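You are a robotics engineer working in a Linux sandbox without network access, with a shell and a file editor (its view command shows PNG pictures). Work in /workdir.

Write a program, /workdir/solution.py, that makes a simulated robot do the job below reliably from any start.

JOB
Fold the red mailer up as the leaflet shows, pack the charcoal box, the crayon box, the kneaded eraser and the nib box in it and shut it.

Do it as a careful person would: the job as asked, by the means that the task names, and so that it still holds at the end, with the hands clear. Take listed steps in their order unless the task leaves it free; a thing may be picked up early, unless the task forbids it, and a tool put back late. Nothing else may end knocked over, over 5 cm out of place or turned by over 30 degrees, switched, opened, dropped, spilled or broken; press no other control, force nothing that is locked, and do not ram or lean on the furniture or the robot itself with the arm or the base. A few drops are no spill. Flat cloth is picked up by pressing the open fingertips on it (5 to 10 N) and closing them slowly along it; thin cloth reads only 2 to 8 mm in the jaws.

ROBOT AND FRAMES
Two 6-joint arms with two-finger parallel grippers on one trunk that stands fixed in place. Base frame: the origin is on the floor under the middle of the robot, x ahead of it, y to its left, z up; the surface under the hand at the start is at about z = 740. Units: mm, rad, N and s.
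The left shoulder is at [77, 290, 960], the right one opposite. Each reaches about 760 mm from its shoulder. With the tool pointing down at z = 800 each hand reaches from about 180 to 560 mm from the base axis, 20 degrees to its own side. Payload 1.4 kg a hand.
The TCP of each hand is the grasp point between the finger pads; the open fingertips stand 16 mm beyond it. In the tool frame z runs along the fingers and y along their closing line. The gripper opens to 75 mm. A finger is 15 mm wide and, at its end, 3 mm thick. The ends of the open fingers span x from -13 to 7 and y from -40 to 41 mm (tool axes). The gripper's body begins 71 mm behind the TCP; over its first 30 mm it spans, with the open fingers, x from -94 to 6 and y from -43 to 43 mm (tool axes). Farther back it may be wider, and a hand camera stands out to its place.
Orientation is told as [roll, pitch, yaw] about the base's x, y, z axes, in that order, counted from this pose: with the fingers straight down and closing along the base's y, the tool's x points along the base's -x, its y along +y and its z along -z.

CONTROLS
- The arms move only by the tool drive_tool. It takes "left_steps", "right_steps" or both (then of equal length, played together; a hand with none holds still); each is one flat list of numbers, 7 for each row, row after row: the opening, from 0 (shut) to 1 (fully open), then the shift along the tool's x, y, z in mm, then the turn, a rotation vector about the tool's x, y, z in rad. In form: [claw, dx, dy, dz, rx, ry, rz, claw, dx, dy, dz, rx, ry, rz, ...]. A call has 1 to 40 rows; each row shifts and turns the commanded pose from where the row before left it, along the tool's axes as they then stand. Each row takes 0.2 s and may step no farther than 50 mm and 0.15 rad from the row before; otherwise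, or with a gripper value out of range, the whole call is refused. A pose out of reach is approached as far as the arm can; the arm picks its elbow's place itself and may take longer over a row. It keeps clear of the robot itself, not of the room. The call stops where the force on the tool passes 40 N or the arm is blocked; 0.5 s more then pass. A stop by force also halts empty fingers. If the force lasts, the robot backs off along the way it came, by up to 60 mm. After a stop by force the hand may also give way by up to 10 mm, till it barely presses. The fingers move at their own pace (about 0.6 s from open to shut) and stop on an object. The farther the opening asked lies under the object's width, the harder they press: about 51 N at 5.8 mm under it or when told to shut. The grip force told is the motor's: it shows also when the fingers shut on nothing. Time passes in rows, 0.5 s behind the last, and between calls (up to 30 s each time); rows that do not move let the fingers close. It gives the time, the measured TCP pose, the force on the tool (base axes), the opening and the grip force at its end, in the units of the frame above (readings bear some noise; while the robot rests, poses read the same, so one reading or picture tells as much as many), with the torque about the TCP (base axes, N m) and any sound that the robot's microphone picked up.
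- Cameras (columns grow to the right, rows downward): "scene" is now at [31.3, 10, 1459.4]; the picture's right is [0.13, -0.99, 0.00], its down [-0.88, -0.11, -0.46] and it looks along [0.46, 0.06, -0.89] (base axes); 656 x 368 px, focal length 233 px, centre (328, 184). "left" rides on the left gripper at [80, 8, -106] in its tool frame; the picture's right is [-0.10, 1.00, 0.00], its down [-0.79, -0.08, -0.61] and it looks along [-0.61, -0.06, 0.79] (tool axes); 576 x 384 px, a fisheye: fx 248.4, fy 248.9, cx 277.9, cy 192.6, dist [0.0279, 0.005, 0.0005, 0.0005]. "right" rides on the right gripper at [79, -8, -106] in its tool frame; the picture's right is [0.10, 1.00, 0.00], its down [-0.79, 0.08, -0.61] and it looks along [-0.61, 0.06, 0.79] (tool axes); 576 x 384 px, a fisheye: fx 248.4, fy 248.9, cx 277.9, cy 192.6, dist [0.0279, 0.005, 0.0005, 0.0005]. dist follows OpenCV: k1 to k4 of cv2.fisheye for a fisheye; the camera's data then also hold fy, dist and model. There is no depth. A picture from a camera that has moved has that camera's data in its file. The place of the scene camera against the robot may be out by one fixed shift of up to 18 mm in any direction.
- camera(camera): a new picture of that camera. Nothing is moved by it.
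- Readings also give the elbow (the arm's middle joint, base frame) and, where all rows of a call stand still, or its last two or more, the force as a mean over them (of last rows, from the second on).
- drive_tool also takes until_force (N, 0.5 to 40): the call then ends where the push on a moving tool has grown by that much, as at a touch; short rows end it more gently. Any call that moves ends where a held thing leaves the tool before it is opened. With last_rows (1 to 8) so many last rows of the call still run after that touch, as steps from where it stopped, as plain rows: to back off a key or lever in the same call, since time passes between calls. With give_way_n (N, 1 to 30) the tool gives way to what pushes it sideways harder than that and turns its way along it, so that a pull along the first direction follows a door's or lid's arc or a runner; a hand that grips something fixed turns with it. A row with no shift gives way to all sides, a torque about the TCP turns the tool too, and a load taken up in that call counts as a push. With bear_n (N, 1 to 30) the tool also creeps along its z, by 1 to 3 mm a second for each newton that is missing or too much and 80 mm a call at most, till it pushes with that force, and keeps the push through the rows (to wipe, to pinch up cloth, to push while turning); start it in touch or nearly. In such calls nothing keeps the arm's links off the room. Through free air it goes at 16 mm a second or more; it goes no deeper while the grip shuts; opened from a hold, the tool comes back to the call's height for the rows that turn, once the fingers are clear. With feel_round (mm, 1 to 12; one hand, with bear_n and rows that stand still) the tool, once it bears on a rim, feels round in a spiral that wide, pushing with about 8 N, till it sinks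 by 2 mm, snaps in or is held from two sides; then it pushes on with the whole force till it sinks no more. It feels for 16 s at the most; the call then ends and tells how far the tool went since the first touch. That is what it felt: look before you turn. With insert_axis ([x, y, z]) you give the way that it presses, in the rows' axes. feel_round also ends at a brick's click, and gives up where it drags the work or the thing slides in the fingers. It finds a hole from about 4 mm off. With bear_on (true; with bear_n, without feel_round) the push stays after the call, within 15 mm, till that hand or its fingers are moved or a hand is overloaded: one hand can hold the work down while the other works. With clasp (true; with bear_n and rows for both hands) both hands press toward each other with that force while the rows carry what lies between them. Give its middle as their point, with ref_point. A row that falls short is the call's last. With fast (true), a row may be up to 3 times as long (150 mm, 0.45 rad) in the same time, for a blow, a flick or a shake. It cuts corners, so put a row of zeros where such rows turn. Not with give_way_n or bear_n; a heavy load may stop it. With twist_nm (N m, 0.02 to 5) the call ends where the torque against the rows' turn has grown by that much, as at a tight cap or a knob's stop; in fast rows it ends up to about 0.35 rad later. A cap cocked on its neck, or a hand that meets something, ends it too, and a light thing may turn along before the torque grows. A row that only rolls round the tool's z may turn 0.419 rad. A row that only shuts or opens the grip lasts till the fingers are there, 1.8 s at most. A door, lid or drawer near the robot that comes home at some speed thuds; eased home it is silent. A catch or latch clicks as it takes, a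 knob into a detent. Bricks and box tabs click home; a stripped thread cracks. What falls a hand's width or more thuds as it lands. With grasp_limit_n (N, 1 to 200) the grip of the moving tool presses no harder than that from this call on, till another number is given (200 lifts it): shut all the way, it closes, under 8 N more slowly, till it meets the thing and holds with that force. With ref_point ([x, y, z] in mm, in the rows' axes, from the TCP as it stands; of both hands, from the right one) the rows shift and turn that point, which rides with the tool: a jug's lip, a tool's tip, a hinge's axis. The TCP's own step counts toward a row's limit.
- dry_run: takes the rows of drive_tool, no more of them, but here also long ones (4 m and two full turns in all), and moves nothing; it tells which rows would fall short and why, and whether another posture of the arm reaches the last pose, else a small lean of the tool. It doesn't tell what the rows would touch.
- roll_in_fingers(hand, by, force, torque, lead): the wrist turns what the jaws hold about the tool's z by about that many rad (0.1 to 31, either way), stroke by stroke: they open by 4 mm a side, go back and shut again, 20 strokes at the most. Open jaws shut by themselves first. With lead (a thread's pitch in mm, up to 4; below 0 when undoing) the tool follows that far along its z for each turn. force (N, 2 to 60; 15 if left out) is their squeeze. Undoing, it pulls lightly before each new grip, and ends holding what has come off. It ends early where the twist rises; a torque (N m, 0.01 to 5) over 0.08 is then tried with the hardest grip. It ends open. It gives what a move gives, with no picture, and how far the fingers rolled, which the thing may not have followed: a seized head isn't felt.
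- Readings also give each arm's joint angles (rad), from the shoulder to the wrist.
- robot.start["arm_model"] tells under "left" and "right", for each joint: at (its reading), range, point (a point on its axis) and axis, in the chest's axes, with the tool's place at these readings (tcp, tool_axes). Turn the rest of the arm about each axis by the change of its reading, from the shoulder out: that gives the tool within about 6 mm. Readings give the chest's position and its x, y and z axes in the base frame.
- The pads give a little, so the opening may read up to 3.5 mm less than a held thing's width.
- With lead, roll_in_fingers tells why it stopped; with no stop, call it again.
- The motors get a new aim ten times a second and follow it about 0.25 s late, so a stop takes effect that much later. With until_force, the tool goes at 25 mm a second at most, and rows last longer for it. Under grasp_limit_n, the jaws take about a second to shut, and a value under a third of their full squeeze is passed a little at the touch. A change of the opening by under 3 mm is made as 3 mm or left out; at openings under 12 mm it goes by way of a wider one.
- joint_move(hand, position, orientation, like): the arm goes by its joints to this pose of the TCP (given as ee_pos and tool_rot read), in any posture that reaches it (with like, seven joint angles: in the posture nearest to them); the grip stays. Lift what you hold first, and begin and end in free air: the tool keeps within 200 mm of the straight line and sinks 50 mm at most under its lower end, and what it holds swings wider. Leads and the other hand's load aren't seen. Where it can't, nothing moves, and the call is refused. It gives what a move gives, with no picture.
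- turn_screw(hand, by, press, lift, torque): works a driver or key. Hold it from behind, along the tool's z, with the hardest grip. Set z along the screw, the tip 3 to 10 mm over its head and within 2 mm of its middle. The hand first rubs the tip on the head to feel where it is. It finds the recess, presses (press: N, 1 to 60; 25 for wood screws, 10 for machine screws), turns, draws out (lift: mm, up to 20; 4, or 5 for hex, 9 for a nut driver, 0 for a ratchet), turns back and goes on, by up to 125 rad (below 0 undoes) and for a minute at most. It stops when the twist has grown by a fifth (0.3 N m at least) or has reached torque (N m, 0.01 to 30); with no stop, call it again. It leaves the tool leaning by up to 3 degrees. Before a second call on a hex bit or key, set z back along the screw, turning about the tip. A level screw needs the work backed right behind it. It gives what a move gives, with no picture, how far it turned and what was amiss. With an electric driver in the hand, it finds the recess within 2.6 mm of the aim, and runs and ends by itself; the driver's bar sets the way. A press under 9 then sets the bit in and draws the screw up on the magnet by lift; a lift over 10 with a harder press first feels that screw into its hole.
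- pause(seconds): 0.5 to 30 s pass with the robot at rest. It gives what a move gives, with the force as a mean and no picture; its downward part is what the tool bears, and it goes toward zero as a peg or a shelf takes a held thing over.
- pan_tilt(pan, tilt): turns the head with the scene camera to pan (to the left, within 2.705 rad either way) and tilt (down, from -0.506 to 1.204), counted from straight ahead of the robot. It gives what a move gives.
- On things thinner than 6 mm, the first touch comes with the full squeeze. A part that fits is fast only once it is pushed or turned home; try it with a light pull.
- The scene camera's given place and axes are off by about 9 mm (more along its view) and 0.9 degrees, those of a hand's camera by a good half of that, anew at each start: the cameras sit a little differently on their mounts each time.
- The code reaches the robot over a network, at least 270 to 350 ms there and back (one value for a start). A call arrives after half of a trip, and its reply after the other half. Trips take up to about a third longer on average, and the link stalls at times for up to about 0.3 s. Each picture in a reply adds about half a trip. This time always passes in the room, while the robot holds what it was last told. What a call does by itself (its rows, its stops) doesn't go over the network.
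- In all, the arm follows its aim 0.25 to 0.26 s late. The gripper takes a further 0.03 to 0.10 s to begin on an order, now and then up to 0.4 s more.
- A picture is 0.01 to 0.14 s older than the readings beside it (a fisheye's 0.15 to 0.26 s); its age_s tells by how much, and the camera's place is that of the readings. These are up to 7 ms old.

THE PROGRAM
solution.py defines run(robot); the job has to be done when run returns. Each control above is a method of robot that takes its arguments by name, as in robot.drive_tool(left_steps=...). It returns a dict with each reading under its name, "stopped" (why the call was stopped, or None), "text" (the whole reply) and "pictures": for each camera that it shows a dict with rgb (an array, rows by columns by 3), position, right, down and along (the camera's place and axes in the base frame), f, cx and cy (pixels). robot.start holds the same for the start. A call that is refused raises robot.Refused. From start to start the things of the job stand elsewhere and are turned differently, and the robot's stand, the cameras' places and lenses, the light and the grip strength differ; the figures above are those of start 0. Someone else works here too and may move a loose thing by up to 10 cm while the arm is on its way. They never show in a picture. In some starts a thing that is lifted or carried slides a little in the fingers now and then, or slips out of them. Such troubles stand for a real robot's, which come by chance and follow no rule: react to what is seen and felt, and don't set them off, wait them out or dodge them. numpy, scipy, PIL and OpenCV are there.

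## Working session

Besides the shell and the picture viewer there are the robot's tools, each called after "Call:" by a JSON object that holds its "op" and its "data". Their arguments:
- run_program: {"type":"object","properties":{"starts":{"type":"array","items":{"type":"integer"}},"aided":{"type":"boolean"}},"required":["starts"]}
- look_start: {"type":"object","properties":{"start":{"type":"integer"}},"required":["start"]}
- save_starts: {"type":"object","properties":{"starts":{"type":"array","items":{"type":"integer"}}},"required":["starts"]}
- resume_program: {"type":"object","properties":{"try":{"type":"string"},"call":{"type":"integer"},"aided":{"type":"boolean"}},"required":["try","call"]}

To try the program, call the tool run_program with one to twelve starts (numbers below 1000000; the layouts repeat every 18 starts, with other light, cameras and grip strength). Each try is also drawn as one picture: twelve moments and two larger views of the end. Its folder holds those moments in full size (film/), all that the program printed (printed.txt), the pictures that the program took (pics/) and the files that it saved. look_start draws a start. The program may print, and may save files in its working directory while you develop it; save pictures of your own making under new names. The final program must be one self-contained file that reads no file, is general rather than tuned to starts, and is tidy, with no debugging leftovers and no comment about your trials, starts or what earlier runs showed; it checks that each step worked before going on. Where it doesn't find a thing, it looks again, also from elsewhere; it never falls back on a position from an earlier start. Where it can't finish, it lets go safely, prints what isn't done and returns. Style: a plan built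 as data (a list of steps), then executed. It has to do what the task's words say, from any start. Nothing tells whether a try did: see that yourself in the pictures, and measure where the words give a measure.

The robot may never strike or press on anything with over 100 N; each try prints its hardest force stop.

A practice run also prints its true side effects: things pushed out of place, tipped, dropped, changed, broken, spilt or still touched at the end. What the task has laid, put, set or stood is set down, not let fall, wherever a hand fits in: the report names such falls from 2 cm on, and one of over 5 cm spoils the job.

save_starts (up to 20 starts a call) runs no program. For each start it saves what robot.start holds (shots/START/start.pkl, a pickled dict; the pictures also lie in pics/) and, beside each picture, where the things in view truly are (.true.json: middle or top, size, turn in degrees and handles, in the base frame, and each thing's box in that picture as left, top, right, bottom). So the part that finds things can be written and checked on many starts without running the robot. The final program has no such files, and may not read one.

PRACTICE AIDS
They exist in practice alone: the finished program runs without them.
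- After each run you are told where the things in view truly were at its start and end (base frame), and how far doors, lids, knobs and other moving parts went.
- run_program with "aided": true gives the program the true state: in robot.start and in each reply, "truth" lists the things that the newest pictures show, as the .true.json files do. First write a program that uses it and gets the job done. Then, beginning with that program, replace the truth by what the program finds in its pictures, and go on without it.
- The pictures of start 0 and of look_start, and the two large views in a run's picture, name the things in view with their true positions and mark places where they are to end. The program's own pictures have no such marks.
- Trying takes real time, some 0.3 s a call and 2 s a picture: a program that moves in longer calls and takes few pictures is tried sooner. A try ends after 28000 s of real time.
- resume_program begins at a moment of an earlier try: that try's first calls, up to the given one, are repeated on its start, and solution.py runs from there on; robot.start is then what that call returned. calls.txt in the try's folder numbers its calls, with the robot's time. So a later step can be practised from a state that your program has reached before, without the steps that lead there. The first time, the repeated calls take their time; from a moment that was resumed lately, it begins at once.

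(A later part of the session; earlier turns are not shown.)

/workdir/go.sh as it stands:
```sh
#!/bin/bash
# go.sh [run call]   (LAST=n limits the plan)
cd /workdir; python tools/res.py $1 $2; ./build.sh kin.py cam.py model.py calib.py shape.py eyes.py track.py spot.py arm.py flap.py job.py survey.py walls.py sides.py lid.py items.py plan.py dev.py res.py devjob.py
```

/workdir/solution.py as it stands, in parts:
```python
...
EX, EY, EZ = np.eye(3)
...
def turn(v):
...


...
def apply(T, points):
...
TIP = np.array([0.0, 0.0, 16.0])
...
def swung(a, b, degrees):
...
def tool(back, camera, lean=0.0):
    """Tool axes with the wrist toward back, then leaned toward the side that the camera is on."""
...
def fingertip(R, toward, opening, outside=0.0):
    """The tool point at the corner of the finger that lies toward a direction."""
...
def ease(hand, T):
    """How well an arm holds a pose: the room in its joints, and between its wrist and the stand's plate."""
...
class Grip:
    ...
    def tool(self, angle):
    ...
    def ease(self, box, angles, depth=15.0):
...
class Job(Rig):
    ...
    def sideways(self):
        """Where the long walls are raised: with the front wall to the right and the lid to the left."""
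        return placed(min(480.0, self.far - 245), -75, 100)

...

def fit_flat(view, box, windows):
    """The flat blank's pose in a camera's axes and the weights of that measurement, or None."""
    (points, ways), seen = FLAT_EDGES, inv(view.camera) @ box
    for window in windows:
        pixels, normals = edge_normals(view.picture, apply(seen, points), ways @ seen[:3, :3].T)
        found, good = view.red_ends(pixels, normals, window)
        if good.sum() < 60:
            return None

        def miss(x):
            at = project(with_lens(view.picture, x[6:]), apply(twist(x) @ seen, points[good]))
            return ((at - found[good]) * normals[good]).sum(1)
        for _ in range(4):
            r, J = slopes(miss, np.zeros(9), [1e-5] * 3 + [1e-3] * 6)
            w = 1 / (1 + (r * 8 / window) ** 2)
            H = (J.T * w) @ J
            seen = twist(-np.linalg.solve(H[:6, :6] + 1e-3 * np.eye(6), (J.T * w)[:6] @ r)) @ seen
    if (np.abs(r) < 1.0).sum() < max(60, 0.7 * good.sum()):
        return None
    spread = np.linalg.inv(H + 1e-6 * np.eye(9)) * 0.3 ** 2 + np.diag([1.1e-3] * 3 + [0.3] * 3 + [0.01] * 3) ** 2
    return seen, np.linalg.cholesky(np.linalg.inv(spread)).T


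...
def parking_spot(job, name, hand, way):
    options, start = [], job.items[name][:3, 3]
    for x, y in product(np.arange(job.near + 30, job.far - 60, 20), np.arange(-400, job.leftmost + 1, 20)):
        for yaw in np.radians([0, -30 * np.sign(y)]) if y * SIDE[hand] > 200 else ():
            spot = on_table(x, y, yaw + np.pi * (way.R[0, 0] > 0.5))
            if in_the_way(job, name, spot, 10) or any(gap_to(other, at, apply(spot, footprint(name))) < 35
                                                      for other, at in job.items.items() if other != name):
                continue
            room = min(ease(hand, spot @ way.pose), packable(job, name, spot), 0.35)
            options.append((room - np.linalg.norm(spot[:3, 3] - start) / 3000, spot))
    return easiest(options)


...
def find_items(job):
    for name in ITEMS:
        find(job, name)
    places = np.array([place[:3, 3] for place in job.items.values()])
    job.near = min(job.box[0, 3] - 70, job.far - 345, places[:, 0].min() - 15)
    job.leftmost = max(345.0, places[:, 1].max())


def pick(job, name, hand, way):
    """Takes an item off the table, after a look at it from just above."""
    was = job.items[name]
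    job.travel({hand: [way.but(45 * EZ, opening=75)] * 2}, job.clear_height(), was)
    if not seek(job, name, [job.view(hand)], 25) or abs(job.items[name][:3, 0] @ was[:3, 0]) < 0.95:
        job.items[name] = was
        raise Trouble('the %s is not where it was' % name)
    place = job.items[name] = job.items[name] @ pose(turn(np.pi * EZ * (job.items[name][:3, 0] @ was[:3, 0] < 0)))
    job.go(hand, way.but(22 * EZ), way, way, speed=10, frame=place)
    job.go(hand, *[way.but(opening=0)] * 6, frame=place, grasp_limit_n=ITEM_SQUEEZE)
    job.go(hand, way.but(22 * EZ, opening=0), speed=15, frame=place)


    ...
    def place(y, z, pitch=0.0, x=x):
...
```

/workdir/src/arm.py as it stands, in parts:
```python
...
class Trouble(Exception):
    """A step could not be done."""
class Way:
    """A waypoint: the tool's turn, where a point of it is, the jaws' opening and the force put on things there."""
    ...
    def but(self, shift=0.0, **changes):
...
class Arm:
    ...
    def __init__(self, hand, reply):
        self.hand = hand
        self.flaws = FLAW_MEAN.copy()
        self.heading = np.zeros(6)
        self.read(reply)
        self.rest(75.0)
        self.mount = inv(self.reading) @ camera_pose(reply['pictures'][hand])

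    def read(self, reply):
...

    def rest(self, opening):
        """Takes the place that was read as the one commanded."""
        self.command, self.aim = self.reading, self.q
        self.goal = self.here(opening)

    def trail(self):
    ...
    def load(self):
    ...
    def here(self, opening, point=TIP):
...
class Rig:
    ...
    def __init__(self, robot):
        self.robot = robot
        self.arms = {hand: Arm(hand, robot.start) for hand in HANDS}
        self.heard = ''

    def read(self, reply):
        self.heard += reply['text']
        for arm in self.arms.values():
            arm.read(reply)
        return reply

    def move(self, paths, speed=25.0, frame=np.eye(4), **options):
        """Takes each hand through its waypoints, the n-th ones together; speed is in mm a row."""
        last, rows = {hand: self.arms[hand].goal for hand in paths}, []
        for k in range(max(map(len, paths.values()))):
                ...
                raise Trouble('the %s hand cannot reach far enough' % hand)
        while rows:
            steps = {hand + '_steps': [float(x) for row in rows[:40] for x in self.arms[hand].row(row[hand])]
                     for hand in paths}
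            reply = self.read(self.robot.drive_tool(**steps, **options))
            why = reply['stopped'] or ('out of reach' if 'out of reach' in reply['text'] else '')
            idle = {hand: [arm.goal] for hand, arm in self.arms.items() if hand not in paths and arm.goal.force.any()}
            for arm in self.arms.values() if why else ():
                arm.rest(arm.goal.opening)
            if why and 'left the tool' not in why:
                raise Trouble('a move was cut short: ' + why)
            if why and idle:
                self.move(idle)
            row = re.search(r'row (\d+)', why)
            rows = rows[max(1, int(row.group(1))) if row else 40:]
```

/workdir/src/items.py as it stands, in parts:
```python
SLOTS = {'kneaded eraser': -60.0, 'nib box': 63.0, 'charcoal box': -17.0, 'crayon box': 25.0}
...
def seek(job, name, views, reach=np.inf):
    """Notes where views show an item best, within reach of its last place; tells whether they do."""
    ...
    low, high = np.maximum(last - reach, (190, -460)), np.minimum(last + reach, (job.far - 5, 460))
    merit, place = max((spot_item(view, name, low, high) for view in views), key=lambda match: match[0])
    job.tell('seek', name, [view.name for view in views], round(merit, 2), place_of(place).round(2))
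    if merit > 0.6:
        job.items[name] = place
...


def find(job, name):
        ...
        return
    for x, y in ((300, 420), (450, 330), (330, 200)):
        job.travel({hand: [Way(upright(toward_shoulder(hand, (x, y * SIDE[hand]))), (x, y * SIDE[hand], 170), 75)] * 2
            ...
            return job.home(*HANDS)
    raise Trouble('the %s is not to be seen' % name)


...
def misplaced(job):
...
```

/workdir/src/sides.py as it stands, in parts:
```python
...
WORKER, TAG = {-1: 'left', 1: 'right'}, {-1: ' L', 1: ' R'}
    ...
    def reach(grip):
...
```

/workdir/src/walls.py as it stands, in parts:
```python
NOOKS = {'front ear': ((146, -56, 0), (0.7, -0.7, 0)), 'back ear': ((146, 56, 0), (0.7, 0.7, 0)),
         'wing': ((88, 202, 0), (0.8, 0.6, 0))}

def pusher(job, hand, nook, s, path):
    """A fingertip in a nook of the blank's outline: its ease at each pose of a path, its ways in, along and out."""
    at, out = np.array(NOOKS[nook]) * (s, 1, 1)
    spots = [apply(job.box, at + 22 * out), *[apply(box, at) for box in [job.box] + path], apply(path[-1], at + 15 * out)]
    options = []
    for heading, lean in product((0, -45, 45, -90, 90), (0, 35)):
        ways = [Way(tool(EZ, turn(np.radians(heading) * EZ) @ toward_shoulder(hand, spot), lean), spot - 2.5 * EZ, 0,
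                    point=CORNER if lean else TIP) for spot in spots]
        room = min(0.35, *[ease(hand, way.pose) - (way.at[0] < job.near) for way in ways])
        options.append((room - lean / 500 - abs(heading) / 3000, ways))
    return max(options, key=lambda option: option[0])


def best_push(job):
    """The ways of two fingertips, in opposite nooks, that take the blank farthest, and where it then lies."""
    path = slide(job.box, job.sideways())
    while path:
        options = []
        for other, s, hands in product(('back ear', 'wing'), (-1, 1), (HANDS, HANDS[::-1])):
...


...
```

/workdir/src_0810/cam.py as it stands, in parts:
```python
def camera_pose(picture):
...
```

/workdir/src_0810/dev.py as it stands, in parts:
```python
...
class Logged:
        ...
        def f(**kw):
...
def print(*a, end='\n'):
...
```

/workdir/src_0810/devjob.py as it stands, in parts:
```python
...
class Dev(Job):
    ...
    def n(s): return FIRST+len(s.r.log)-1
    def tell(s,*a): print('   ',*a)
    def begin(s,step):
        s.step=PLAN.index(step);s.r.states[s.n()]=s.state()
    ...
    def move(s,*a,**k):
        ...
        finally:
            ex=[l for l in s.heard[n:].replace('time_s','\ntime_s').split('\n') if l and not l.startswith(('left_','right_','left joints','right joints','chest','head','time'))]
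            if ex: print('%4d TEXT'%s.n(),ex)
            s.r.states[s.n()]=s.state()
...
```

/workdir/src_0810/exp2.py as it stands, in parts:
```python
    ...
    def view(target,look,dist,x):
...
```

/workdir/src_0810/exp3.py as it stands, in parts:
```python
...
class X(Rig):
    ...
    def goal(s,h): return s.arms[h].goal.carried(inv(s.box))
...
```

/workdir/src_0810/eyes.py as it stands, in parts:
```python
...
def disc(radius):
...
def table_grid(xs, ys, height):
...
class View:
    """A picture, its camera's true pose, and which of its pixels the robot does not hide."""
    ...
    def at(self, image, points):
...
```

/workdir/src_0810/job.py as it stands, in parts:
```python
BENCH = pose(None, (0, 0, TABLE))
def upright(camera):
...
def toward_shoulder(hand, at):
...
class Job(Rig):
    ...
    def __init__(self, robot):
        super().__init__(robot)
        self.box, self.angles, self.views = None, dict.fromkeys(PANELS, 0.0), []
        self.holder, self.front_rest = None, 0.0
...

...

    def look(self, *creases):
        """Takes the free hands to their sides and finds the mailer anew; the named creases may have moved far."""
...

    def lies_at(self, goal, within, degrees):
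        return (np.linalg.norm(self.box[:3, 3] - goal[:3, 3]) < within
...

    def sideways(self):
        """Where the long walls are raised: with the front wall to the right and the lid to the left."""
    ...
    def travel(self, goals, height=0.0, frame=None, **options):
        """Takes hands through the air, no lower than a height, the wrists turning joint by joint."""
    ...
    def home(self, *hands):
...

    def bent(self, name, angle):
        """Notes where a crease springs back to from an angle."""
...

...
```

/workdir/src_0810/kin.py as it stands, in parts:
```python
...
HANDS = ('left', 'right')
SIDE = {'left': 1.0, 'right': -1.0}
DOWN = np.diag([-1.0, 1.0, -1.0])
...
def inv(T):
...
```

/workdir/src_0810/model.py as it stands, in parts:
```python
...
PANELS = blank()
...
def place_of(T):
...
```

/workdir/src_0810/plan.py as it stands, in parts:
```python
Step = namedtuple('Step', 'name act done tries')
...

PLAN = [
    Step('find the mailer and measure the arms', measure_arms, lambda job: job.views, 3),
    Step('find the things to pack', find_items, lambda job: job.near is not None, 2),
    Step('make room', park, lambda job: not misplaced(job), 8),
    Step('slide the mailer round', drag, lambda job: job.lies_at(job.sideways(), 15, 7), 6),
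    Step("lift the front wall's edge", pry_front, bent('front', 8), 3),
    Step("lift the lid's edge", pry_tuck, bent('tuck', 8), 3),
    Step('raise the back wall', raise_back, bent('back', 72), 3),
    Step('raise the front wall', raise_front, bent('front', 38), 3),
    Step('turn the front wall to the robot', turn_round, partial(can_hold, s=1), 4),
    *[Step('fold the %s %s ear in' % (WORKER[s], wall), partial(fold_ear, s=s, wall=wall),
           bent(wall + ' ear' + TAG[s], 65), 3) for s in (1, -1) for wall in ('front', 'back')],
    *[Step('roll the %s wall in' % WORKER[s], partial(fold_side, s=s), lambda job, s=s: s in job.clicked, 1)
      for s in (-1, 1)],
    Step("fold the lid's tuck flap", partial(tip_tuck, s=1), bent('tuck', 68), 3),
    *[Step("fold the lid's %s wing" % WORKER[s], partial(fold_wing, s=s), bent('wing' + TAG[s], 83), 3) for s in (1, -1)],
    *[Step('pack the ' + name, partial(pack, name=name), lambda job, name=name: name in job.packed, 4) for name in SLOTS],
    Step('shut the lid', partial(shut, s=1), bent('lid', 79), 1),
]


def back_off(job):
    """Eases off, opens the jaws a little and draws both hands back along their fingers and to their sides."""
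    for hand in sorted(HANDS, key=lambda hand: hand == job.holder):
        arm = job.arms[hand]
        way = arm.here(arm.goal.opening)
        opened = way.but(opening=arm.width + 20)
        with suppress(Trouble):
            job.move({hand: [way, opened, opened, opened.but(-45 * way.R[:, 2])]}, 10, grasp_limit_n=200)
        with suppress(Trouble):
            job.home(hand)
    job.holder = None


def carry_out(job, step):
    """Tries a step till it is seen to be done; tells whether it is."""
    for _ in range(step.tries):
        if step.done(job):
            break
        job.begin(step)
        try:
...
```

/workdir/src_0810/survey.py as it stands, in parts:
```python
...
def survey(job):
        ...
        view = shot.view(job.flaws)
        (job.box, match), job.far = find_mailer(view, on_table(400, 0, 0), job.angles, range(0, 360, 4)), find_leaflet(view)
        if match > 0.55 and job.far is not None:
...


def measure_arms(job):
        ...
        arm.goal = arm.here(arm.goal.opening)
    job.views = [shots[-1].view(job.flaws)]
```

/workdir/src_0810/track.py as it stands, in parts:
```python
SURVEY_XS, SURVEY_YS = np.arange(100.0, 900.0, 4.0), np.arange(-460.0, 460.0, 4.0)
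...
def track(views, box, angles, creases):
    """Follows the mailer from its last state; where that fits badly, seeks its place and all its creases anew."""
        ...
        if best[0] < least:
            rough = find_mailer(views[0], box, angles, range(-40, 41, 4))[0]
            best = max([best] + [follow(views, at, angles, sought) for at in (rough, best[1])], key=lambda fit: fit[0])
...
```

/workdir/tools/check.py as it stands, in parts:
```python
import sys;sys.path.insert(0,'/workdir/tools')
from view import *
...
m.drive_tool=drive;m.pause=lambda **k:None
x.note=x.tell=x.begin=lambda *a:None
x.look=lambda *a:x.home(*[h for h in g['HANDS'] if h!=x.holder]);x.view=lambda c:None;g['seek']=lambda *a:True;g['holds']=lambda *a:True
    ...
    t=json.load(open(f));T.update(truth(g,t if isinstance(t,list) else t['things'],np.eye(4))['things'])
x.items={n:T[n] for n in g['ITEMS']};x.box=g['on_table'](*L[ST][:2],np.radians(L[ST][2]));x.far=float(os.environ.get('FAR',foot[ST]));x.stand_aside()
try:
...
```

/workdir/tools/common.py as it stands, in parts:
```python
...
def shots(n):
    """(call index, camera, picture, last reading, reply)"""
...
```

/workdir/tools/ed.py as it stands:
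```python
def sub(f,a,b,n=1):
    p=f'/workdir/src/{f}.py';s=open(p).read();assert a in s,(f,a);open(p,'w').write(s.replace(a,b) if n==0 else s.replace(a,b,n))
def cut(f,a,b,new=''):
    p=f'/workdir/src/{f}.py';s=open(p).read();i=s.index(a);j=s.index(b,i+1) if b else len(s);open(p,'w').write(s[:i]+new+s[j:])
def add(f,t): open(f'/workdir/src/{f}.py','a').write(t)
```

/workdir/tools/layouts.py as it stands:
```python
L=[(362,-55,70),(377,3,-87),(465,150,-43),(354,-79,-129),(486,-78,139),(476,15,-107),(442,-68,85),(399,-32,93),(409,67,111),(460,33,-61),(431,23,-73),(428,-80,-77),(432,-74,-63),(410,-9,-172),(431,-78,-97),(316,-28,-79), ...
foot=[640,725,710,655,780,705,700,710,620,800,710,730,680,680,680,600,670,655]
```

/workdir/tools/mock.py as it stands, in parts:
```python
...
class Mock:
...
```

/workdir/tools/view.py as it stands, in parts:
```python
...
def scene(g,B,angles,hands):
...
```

```bash
cd /workdir && cat > /tmp/e.py <<'EOF'
import sys;sys.path.insert(0,'/workdir/tools')
from ed import *
cut('arm',"        while rows:\n",None,'''        while rows:
            rows = rows[self.play(rows[:40], options):]

    def play(self, rows, options):
        """Sends rows to the robot and tells how many of them it ran."""
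        steps, commands = {hand + '_steps': [] for hand in rows[0]}, []
        for row in rows:
            for hand, way in row.items():
                steps[hand + '_steps'] += map(float, self.arms[hand].row(way))
            commands.append({hand: arm.command for hand, arm in self.arms.items()})
        reply = self.read(self.robot.drive_tool(**steps, **options))
        why, short = reply['stopped'] or '', re.search(r'out of reach.*?row (\\d+)', reply['text'])
        if not (why or short):
            return len(rows)
        pressing = {hand: [arm.goal] for hand, arm in self.arms.items() if hand not in rows[0] and arm.goal.force.any()}
        for hand, arm in self.arms.items():
            arm.rest(arm.reading if why else commands[int(short.group(1)) - 1][hand], arm.goal.opening)
        row = re.search(r'row (\\d+)', why)
        if 'left the tool' not in why:
            raise Trouble('a move was cut short: ' + (why or 'out of reach'))
        if pressing:
            self.move(pressing)
        return max(1, int(row.group(1))) if row else len(rows)

    def settle(self, hand):
        """Sends a hand that is in free air outright to the pose that its rows should have added up to."""
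        command = self.arms[hand].command
        with suppress(self.robot.Refused):
            self.read(self.robot.joint_move(hand=hand, position=command[:3, 3].tolist(),
                                            orientation=Rot.from_matrix(command[:3, :3] @ DOWN).as_euler('xyz').tolist()))
''')
sub('arm',"self.rest(75.0)","self.rest(self.reading, 75.0)")
sub('arm','''    def rest(self, opening):
        """Takes the place that was read as the one commanded."""
        self.command, self.aim = self.reading, self.q
        self.goal = self.here(opening)
''','''    def rest(self, command, opening):
        """Starts afresh from where the hand has come to rest."""
        self.command, self.aim = command, self.q
        self.goal = self.here(opening)
''')
cut('job',"    def look(self","    def lies_at",'''    def outlooks(self):
        """Views from the head and the free hands: first from their places at the sides, then from elsewhere."""
        free = [hand for hand in HANDS if hand != self.holder]
        self.home(*free)
        for x, y, z in ((300, 420, 170), (450, 340, 220), (300, 230, 240), (340, 300, 160)):
            yield [self.view(camera) for camera in ('scene', *free)]
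            spots = {hand: (x, y * SIDE[hand], z) for hand in free}
            self.travel({hand: [Way(upright(toward_shoulder(hand, at)), at, 0)] * 3 for hand, at in spots.items()}, 110, BENCH)

    def look(self, *creases):
        """Finds the mailer anew; the named creases may have moved far."""
        for views in self.outlooks():
            share, box, angles = track(views, self.box, self.angles, creases)
            self.share = share
            if share > 0.6:
                self.views, self.box, self.angles = views, box, angles
                return
        raise Trouble('the mailer is not seen clearly')

''')
cut('items',"    for x, y in ((300, 420)","    raise Trouble('the %s is not to be seen'",'''    if not any(seek(job, name, views) for views in job.outlooks()):
    ''')
sub('track',"range(-40, 41, 4)","range(0, 360, 4)")
cut('plan',"Step = ","def bent","Step = namedtuple('Step', 'name act creases done tries')\n\n\n")
cut('plan',"PLAN = [","def run",'''PLAN = [
    Step('find the mailer and measure the arms', measure_arms, [], lambda job: job.views, 3),
    Step('find the things to pack', find_items, [], lambda job: job.near is not None, 2),
    Step('make room', park, [], lambda job: not misplaced(job), 8),
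    Step('slide the mailer round', push_round, [], lambda job: job.lies_at(job.sideways(), 15, 7), 7),
    Step("lift the front wall's edge", pry_front, ['front'], bent('front', 8), 4),
    Step("lift the lid's edge", pry_tuck, ['tuck'], bent('tuck', 8), 4),
    Step('raise the back wall', raise_back, ['back', 'lid', 'back ear L', 'back ear R'], bent('back', 72), 3),
    Step('raise the front wall', raise_front, ['front'], bent('front', 38), 3),
    Step('turn the front wall to the robot', turn_round, [], partial(can_hold, s=1), 4),
    *[Step('fold the %s %s ear in' % (WORKER[s], wall), partial(fold_ear, s=s, wall=wall), [wall + ' ear' + TAG[s]],
           bent(wall + ' ear' + TAG[s], 65), 3) for s in (1, -1) for wall in ('front', 'back')],
    *[Step('roll the %s wall in' % WORKER[s], partial(fold_side, s=s), ['outer' + TAG[s], 'top' + TAG[s]],
           lambda job, s=s: s in job.clicked, 1) for s in (-1, 1)],
    Step("fold the lid's tuck flap", partial(tip_tuck, s=1), ['lid', 'tuck'], bent('tuck', 68), 3),
    *[Step("fold the lid's %s wing" % WORKER[s], partial(fold_wing, s=s), ['lid', 'wing' + TAG[s]],
           bent('wing' + TAG[s], 83), 3) for s in (1, -1)],
    *[Step('pack the ' + name, partial(pack, name=name), [], lambda job, name=name: name in job.packed, 4)
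      for name in SLOTS],
    Step('shut the lid', partial(shut, s=1), ['lid', 'tuck'], bent('lid', 79), 1),
]


def back_off(job):
    """Eases off, opens the jaws a little and draws both hands back along their fingers and to their sides."""
    for hand in sorted(HANDS, key=lambda hand: hand == job.holder):
        arm = job.arms[hand]
        way = arm.here(arm.goal.opening)
        opened = way.but(opening=arm.width + 20)
        with suppress(Trouble):
            job.move({hand: [way, opened, opened, opened.but(-45 * way.R[:, 2])]}, 10, grasp_limit_n=200)
        with suppress(Trouble):
            job.home(hand)
            job.settle(hand)
    if job.holder:
        job.holder, job.angles['front'] = None, job.front_rest


def attempt(job, step, act):
    try:
        act(job)
    except Trouble as trouble:
        print('%s: %s' % (step.name, trouble))
        job.tell([f.name + ':%d' % f.lineno for f in traceback.extract_tb(trouble.__traceback__)][1:5])
        back_off(job)


def carry_out(job, step):
    """Tries a step till it is seen to be done; tells whether it is."""
    for _ in range(step.tries):
        if job.views and step.done(job):
            break
        job.begin(step)
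        if job.views or not job.measured:
            attempt(job, step, step.act)
        if job.measured and not job.views:
            attempt(job, step, lambda job: job.look(*step.creases))
    return job.views and step.done(job)


''')
sub('plan',"lambda job: job.views, 3)","lambda job: job.measured, 3)")
sub('survey',"    job.views = [shots[-1].view(job.flaws)]\n","    job.measured, job.views = True, [shots[-1].view(job.flaws)]\n")
sub('job',"self.box, self.angles, self.views = None, dict.fromkeys(PANELS, 0.0), []","self.measured, self.box, self.angles = False, None, dict.fromkeys(PANELS, 0.0)")
sub('arm',"        self.heard = ''\n","        self.heard, self.views = '', []\n")
sub('arm','''        self.heard += reply['text']
''','''        """Takes in the reply to a move, which outdates the last views."""
        self.heard, self.views = self.heard + reply['text'], []
''')
sub('items',"for view in views), key=lambda match: match[0])","for view in views), key=lambda match: match[0],\n                       default=(0.0, BENCH))")
sub('items',"    job.tell('seek', name, [view.name for view in views], round(merit, 2), place_of(place).round(2))\n","    job.tell_seek(name, views, merit, place)\n")
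sub('devjob',"    def begin(","""    def tell_seek(s,name,views,merit,place):
        e=(place_of(inv(s.off@s.things[name])@place)*[1,1,57.3]) if name in s.things and s.off is not None else np.zeros(3);e[2]=(e[2]+90)%180-90
        if merit<0.75 or np.abs(e).max()>5: print('    seek',name,[v.name[0] for v in views],round(merit,2),place_of(place).round(1),'err',e.round())
    def begin(""")
sub('devjob',"'chest','head','time'","'chest','head','time','stops so'")
sub('devjob',"print('%4d TEXT'%s.n(),ex)","print('%4d TEXT'%s.n(),[l[:75] for l in ex])")
EOF
python /tmp/e.py; sed -i 's/x.note=x.tell=x.begin=/x.note=x.tell=x.tell_seek=x.begin=/' tools/check.py; ./go.sh; for i in $(seq 0 17); do echo $i; done | xargs -P2 -I{} sh -c 'LAST=4 python tools/check.py {} 2>&1 | grep -v " card \| LID " | sed "s/^/{}: /"'
```

```text
0: ok 36 calls 97 s
1: 26 push_round:1122/play:742 ['left', 'right'] arms 99 upper upper stand 17 cam low 41 f-2 room 0.31 far -104
1: ok 31 calls 91 s
2: 11 park:1654/pick:1628/play:742 ['right'] arms 99 upper upper stand 99 upper low 6 cam room 0.16 far -24
2: 12 park:1654/pick:1629/play:742 ['right'] arms 99 upper upper stand 99 upper low 6 cam room 0.16 far -31
2: 15 park:1659/set_down:1638/play:742 ['right'] arms 99 upper upper stand 99 upper low 5 cam room 0.35 far -91
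2: 16 park:1659/set_down:1640/play:742 ['right'] arms 99 upper upper stand 99 upper low 5 cam room 0.33 far -91
2: call 21 the mailer lies out of reach slide the mailer round {'left': array([ 0.56,  0.24,  2.35, -0.08,  1.57,  0.  ]), 'right': array([ 0.21,  0.9 ,  1.25,  0.36,  1.57, -0.  ])} ['push_round:1121']
3: 1 stand_aside:940/play:742 ['left', 'right'] arms 99 upper upper stand 99 upper low 209 upper room 0.05 far -258
3: 21 push_round:1122/play:742 ['left', 'right'] arms 99 upper upper stand 13 cam low 41 f-2 room 0.25 far -43
3: call 24 the mailer lies out of reach slide the mailer round {'left': array([ 0.7 ,  0.07,  2.56, -0.12,  1.57,  0.  ]), 'right': array([0.34, 0.84, 1.32, 0.54, 2.03, 0.78])} ['push_round:1121']
4: 1 stand_aside:940/play:742 ['left', 'right'] arms 99 upper upper stand 99 upper low 214 upper room 0.04 far -393
4: 3 park:1654/pick:1628/play:742 ['left'] arms 99 upper upper stand 99 upper low 6 cam room 0.15 far -114
4: 4 park:1654/pick:1629/play:742 ['left'] arms 99 upper upper stand 99 upper low 6 cam room 0.16 far -115
4: 7 park:1659/set_down:1638/play:742 ['left'] arms 99 upper upper stand 99 upper low 5 cam room 0.34 far -173
4: 8 park:1659/set_down:1640/play:742 ['left'] arms 99 upper upper stand 99 upper low 5 cam room 0.32 far -173
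4: call 19 the mailer lies out of reach slide the mailer round {'left': array([ 0.49,  0.81,  1.33,  0.98,  1.57, -1.47]), 'right': array([0.16, 0.59, 1.72, 0.82, 1.57, 0.  ])} ['push_round:1121']
5: 1 stand_aside:940/play:742 ['left', 'right'] arms 99 upper upper stand 99 upper low 210 upper room 0.05 far -325
5: call 32 the mailer lies out of reach slide the mailer round {'left': array([ 0.54,  0.24,  2.35, -0.08,  1.57,  0.  ]), 'right': array([ 0.2 ,  0.85,  1.34,  0.32,  1.57, -0.  ])} ['push_round:1121']
6: call 16 the mailer lies out of reach slide the mailer round {'left': array([ 0.49,  0.82,  1.31,  0.99,  1.57, -1.47]), 'right': array([ 0.23,  0.45,  1.95,  0.73,  1.57, -0.  ])} ['push_round:1121']
8: call 13 the mailer lies out of reach slide the mailer round {'left': array([ 0.45,  0.77,  1.46,  0.48,  1.11, -0.78]), 'right': array([ 0.01, -0.09,  2.68,  0.19,  1.06, -0.92])} ['push_round:1121']
7: ok 31 calls 92 s
9: call 21 the mailer lies out of reach slide the mailer round {'left': array([ 0.52,  0.29,  2.28, -0.06,  1.57, -0.  ]), 'right': array([ 0.19,  0.93,  1.18,  0.4 ,  1.57, -0.  ])} ['push_round:1121']
10: 10 park:1654/pick:1621/play:742 ['left'] arms 99 upper upper stand 99 upper low 51 cam room 0.07 far 26
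10: 11 park:1654/pick:1628/play:742 ['left'] arms 99 upper upper stand 99 upper low 6 cam room 0.08 far 30
10: 12 park:1654/pick:1629/play:742 ['left'] arms 99 upper upper stand 99 upper low 6 cam room 0.08 far 22
10: 13 park:1654/pick:1630/play:742 ['left'] arms 99 upper upper stand 99 upper low 17 cam room 0.08 far 21
10: 14 park:1656/play:742 ['left'] arms 99 upper upper stand 99 upper low 28 cam room 0.08 far 19
10: 15 park:1659/set_down:1638/play:742 ['left'] arms 99 upper upper stand 99 upper low 5 cam room 0.66 far -85
10: 16 park:1659/set_down:1640/play:742 ['left'] arms 99 upper upper stand 99 upper low 5 cam room 0.65 far -85
10: call 21 the mailer lies out of reach slide the mailer round {'left': array([ 0.54,  0.25,  2.34, -0.08,  1.57, -0.  ]), 'right': array([ 0.2 ,  0.88,  1.29,  0.35,  1.57, -0.  ])} ['push_round:1121']
11: call 40 the mailer lies out of reach slide the mailer round {'left': array([0.58, 0.69, 1.56, 0.89, 1.57, 0.  ]), 'right': array([ 0.22,  1.01,  1.03,  0.47,  1.57, -0.  ])} ['push_round:1121']
12: call 37 the mailer lies out of reach slide the mailer round {'left': array([ 0.65,  0.14,  2.48, -0.11,  1.57, -0.  ]), 'right': array([ 0.24,  0.82,  1.39,  0.3 ,  1.57, -0.  ])} ['push_round:1121']
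13: call 26 the mailer lies out of reach slide the mailer round {'left': array([-0.  ,  0.22,  1.82,  1.09,  1.57,  0.  ]), 'right': array([0.  , 0.22, 1.82, 1.09, 1.57, 0.  ])} ['push_round:1121']
14: ok 39 calls 111 s
15: 1 stand_aside:940/play:742 ['left', 'right'] arms 99 upper upper stand 99 upper low 206 upper room 0.06 far -203
15: 20 push_round:1127/play:742 ['left', 'right'] arms 99 upper upper stand 52 body low 29 f-2 room 0.20 far -6
15: call 21 the mailer lies out of reach slide the mailer round {'left': array([ 0.64,  0.04,  2.55,  0.16,  1.07, -0.88]), 'right': array([0.18, 0.92, 1.13, 1.08, 1.57, 1.48])} ['push_round:1121']
17: call 24 the mailer lies out of reach slide the mailer round {'left': array([ 0.77,  0.4 ,  2.03,  0.7 ,  1.57, -1.43]), 'right': array([ 0.22,  0.68,  1.64,  0.19,  1.57, -0.  ])} ['push_round:1121']
16: 1 stand_aside:940/play:742 ['left', 'right'] arms 99 upper upper stand 99 upper low 212 upper room 0.02 far -298
16: 34 push_round:1122/play:742 ['left', 'right'] arms 99 upper upper stand 14 cam low 41 f-2 room 0.25 far -148
16: ok 36 calls 106 s
```

```bash
cd /workdir && python - <<'EOF'
import json,glob
t=json.load(open(glob.glob('shots/4/pics/*scene*true.json')[0]))
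t=t if isinstance(t,list) else t['things']
for x in t:
    if 'now' not in x: print({k:v for k,v in x.items() if k!='box'})
EOF
python - <<'EOF'
import cv2,glob,numpy as np
ims=[cv2.imread(glob.glob(f'/workdir/shots/{i}/pics/*scene.png')[0])[20:330,130:560] for i in (2,4,6,8,9,15)]
cv2.imwrite('/workdir/pics/t.png',np.vstack([np.hstack(ims[:3]),np.hstack(ims[3:])]))
EOF
```

```text
{'name': 'red mailer', 'centre': [486.0, -78.0, 741.0], 'size': [196.0, 103.0, 3.0], 'yaw': 139.0, 'tilt': 0, 'foot_top_z': [740.0, 743.0]}
{'name': 'charcoal box', 'centre': [588.0, 147.0, 748.0], 'size': [82.0, 32.0, 16.0], 'yaw': -32.0, 'tilt': 0, 'foot_top_z': [740.0, 756.0]}
{'name': 'red mailer inside', 'top': [484.0, -81.0, 743.0], 'size': [152.0, 76.0], 'yaw': 139.0}
{'name': 'crayon box', 'centre': [408.0, -434.0, 748.0], 'size': [70.0, 30.0, 16.0], 'yaw': -154.0, 'tilt': 0, 'foot_top_z': [740.0, 756.0]}
{'name': 'kneaded eraser', 'centre': [657.0, 52.0, 748.0], 'size': [42.0, 32.0, 16.0], 'yaw': -87.0, 'tilt': 0, 'foot_top_z': [740.0, 756.0]}
{'name': 'nib box', 'centre': [548.0, -340.0, 748.0], 'size': [52.0, 26.0, 16.0], 'yaw': 42.0, 'tilt': 0, 'foot_top_z': [740.0, 756.0]}
```

View /workdir/pics/t.png

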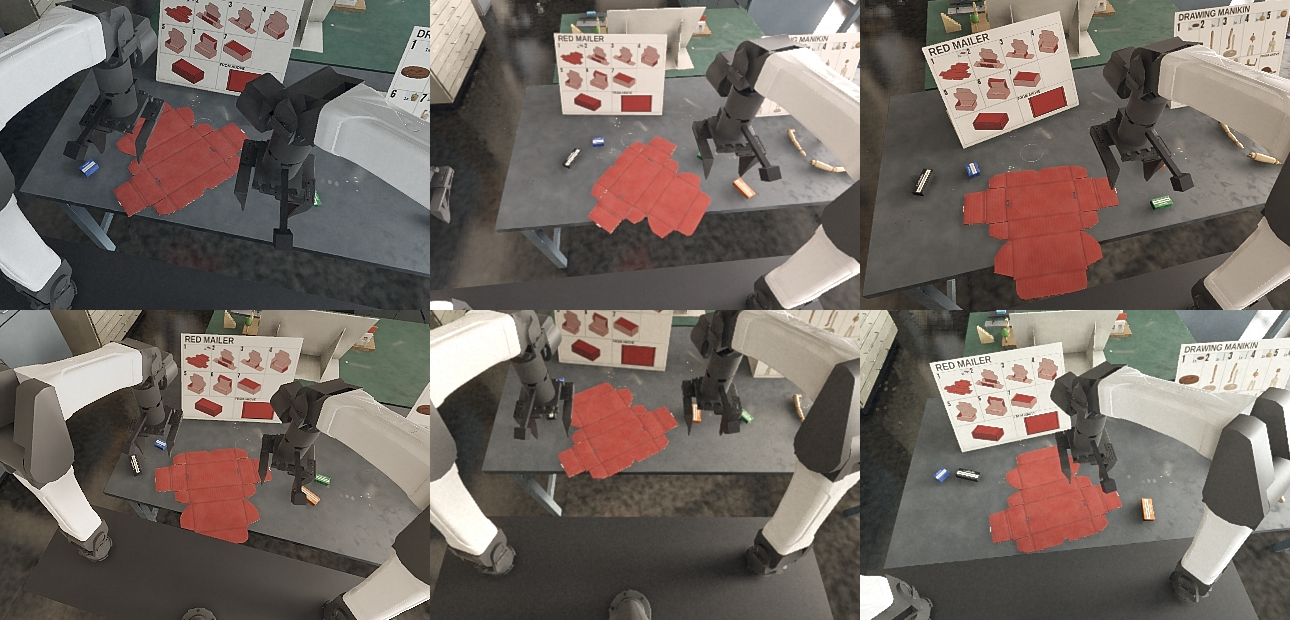

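```bash
cd /workdir && cat tools/trk.py | head -20 && python - <<'EOF'
import sys;sys.path.insert(0,'/workdir/tools')
from trk import *
from layouts import L,foot
import pickle
out=[]
xs=np.arange(850,150,-2.5);ys=np.arange(420,-420,-4.)
for i in range(18):
    st=pickle.load(open(f'/workdir/shots/{i}/start.pkl','rb'));p=st['pictures']['scene']
    v=View('scene',p,camera_pose(p));im=v.at(v.rgb,table_grid(xs,ys,0))
    im=np.clip(im*1.4,0,255).astype(np.uint8)[...,::-1].copy()
    for x,c in ((foot[i],(0,255,0)),(foot[i]-345,(0,255,255)),(foot[i]-400,(255,255,0))):
        r=int((850-x)/2.5);cv2.line(im,(0,r),(25,r),c);cv2.line(im,(185,r),(210,r),c)
    cv2.putText(im,str(i),(3,15),0,.5,(0,0,255),2);out.append(im)
cv2.imwrite('/workdir/pics/t.png',np.vstack([np.hstack(out[k:k+6]) for k in (0,6,12)]))
EOF
```

```text
import sys;sys.path.insert(0,'/workdir/tools')
from data import *
import time
g={};use(g,'kin','cam','model','calib','shape','eyes','track','arm','flap','job','survey');globals().update({k:v for k,v in g.items() if k!='FLAWS'})
def draw(views,box,ang,sc=2):
    ims=[]
    for v in views:
        o=Outline(v,panel_poses(box,ang));b=o.borne_out();k=sc*(2 if v.name=='scene' else 1)
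        c=np.median(o.pixels,0) if len(b) else np.array([288,192]);x0,y0=c-np.array([288,224])/k
        im=cv2.warpAffine(v.picture['rgb'][:,:,::-1]*(0.6+.4*v.clear[...,None]),np.array([[k,0,-k*x0],[0,k,-k*y0]]),(576,448),flags=cv2.INTER_CUBIC).clip(0,255).astype(np.uint8)
        for p,q in zip(o.pixels,b): cv2.circle(im,tuple(((p-[x0,y0])*k*16).round().astype(int)),16,(0,255,0) if q>.5 else (255,128,0),-1,cv2.LINE_AA,4)
        ims.append(im if v.name=='scene' else im[::-1,::-1])
    return ims
def survey_run(n):
    d,log,_=load(n);sh,fl,box=pickle.load(open(d+'/shots.pkl','rb'))
    T=[t for l in log for t in l[2].get('truth',[])];m=[t for t in T if t['name']=='red mailer'][0]
    off=box@inv(on_table(*m['centre'][:2],np.radians(m['yaw'])))
    return [as_shot(g,x) for x in sh],fl,box,truth(g,T,off)
```

View /workdir/pics/t.png

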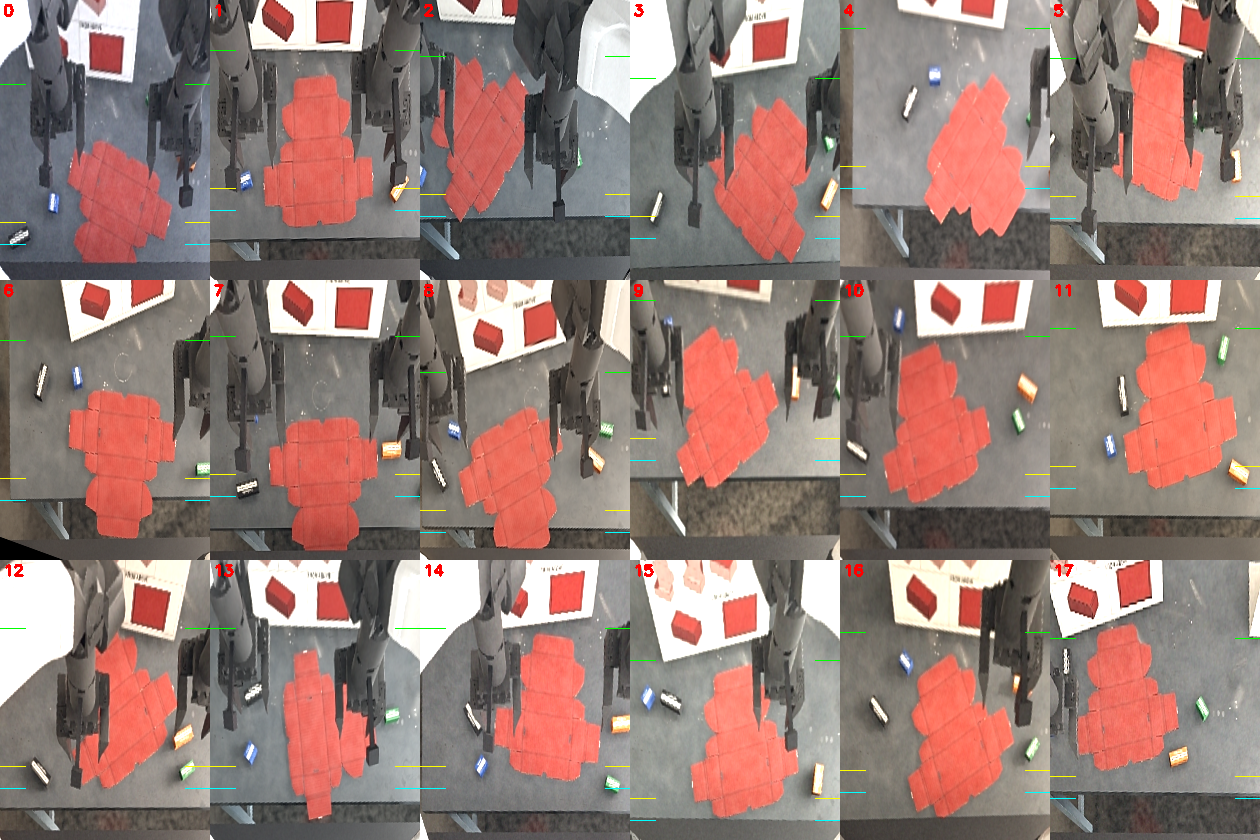

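```bash
cd /workdir && python - <<'EOF'
import sys;sys.path.insert(0,'/workdir/tools')
from trk import *
from layouts import L,foot
import pickle
def find_edge(view):
    xs=np.arange(170.0,400.0,3.0);best=np.zeros(len(xs))
    for skew in np.linspace(-0.04,0.04,9):
        grid=table_grid(xs,SURVEY_YS,0);grid[...,0]+=skew*grid[...,1]
        bare=view.at(view.clear*(1-cv2.dilate(view.red,disc(4))),grid)>0.99
        rise=gaussian_filter1d(np.log(view.at(view.rgb,grid).mean(2)+10),1.0,axis=0,order=1)
        best=np.maximum(best,np.ma.median(np.ma.array(rise,mask=~bare),axis=1).filled(0))
    return xs,best
for i in range(18):
    st=pickle.load(open(f'/workdir/shots/{i}/start.pkl','rb'));p=st['pictures']['scene']
    v=View('scene',p,camera_pose(p));xs,b=find_edge(v)
    pk=[(int(xs[k]),round(float(b[k]),3)) for k in range(1,len(b)-1) if b[k]>b[k-1] and b[k]>=b[k+1] and b[k]>0.008]
    print(i,foot[i],pk)
EOF
```

```text
0 640 [(197, 0.118), (254, 0.009), (269, 0.009)]
1 725 [(254, 0.255)]
2 710 [(212, 0.009), (221, 0.013), (230, 0.009), (254, 0.008), (308, 0.279), (323, 0.01)]
3 655 [(191, 0.167), (215, 0.009), (359, 0.009), (371, 0.009), (383, 0.008), (389, 0.009)]
4 780 [(314, 0.008), (332, 0.143)]
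5 705 [(206, 0.014), (278, 0.009), (293, 0.235)]
6 700 [(215, 0.017), (224, 0.009), (236, 0.008), (308, 0.195)]
7 710 [(182, 0.022), (233, 0.21), (248, 0.013), (338, 0.01)]
8 620 [(191, 0.011), (203, 0.008), (233, 0.239)]
9 800 [(212, 0.027), (344, 0.011), (359, 0.284)]
10 710 [(194, 0.013), (263, 0.011), (284, 0.183)]
11 730 [(224, 0.01), (230, 0.01), (263, 0.236)]
12 680 [(179, 0.013), (191, 0.013), (233, 0.289)]
13 680 [(197, 0.009), (245, 0.272)]
14 680 [(224, 0.236)]
15 600 [(203, 0.129)]
16 670 [(209, 0.154)]
17 655 [(188, 0.014), (200, 0.009), (269, 0.205)]
```

```bash
cd /workdir && cat > /tmp/e.py <<'EOF'
import sys;sys.path.insert(0,'/workdir/tools')
from ed import *
sub('survey','def fit_flat(','''def find_edge(view):
    """How far ahead the table's top begins, behind its dark front face."""
    xs, lines = np.arange(185.0, 420.0, 3.0), []
    for skew in np.linspace(-0.04, 0.04, 9):
        grid = table_grid(xs, SURVEY_YS, 0)
        grid[..., 0] += skew * grid[..., 1]
        hidden = view.at(view.clear * (1 - cv2.dilate(view.red, disc(4))), grid) < 0.99
        rise = gaussian_filter1d(np.log(view.at(view.rgb, grid).mean(2) + 10), 1.0, axis=0, order=1)
        lines.append(np.ma.median(np.ma.array(rise, mask=hidden), axis=1).filled(0))
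    return xs[np.maximum(np.max(lines, 0), 0.05).argmax()]


def fit_flat(''')
sub('survey',"[shots[-1].view(job.flaws)]\n","[shots[-1].view(job.flaws)]\n    job.near = find_edge(job.views[0])\n    job.tell('near', job.near)\n")
cut('items',"    places = np.array([place[:3, 3]","def pick(","    job.leftmost = max(345.0, *[place[1, 3] for place in job.items.values()])\n\n\n")
sub('items',"job.near + 30","job.near + 60")
sub('plan',"job.near is not None","job.leftmost")
cut('walls','def pusher','def best_push','''def pusher(job, hand, nook, s, path):
    """The ease of a fingertip that follows a nook of the blank's outline, and its ways: in, along the path and out."""
    def way(spot, heading):
        home = toward_shoulder(hand, spot)
        tilt = np.interp(np.hypot(spot[0] - 60, spot[1] - 300 * SIDE[hand]), (400, 620), (0, 46))
        R = tool(swung(EZ, home, tilt), turn(np.radians(heading) * EZ) @ home)
        return Way(R, spot - 2.5 * EZ, 0, point=TIP + min(1.0, tilt / 25) * (fingertip(R, -EZ, 0, 2.5 * bool(heading)) - TIP))
    at, out = np.array(NOOKS[nook]) * (s, 1, 1)
    spots = [apply(job.box, at + 22 * out), *[apply(box, at) for box in [job.box] + path], apply(path[-1], at + 12 * out)]
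    options = []
    for heading in (0, -45, 45, -90, 90):
        ways = [way(spot, heading) for spot in spots]
        room = min(0.35, *[ease(hand, way.pose) - (way.at[0] < job.near + 8) for way in ways])
        options.append((room - abs(heading) / 3000, ways))
    return max(options, key=lambda option: option[0])


''')
sub('job',"min(480.0, self.far - 245)","min(max(SX, self.near + SN), self.far - 245)")
sub('job',"BENCH =","SX, SN = 420, 150\nBENCH =")
EOF
python /tmp/e.py; echo "near=[197,254,308,191,332,293,308,233,233,359,284,263,233,245,224,203,209,269]" >> tools/layouts.py
sed -i 's/import L,foot/import L,foot,near/; s/;x.stand_aside()/;x.near=near[ST];x.stand_aside()/' tools/check.py; ./go.sh
cat > tools/push.py <<'EOF'
import sys;sys.path.insert(0,'/workdir/tools')
from view import *
os.chdir('/tmp');g={};exec(compile(open('/workdir/solution.py').read(),'/workdir/solution.py','exec'),g)
from layouts import *
for a in sys.argv[1:]: exec(a,g)
for ST in range(18):
    x=g['Job'](Mock(g,ST));x.box=g['on_table'](*L[ST][:2],np.radians(L[ST][2]));x.far=foot[ST];x.near=near[ST];o=[]
    f=lambda:(*g['apply'](x.box,g['MIDDLE'])[:2].round().astype(int).tolist(),round(np.degrees(g['place_of'](x.box)[2])));o.append(f())
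    try:
        while not x.lies_at(x.sideways(),15,7) and len(o)<9:
            p,x.box=g['best_push'](x);o.append(f())
    except g['Trouble']: o.append('STUCK')
    print(ST,x.near,x.far,*o)
EOF
time python tools/push.py
```

```text
0 197 640 (329, -43, 70) (395, -75, 10)
1 254 725 (412, 5, -87) (420, -75, 10)
2 308 710 (489, 176, -43) (458, -75, 10)
3 191 655 (381, -101, -129) (410, -75, -56) (410, -75, 10)
4 332 780 (463, -104, 139) (482, -75, 53) (482, -75, 10)
5 293 705 (509, 5, -107) (443, -75, -19) (443, -75, 10)
6 308 700 (407, -65, 85) (455, -75, 10)
7 233 710 (364, -34, 93) (420, -75, 10)
8 233 620 (376, 54, 111) (375, -75, 17) STUCK
9 359 800 (491, 50, -61) (509, -75, 10)
10 284 710 (464, 33, -73) (434, -75, 10)
11 263 730 (462, -72, -77) (420, -75, 10)
12 233 680 (463, -58, -63) (420, -75, 10)
13 245 680 (415, -44, -172) (416, -53, 166) (420, -75, 55) (420, -75, 10)
14 224 680 (466, -82, -97) (420, -75, 10)
15 203 600 (350, -21, -79) (355, -75, 10)
16 209 670 (361, -51, -67) (420, -75, 10)
17 269 655 (498, 128, -80) (410, -75, 10)
real	0m1.757s
user	0m1.913s
sys	0m0.044s
```

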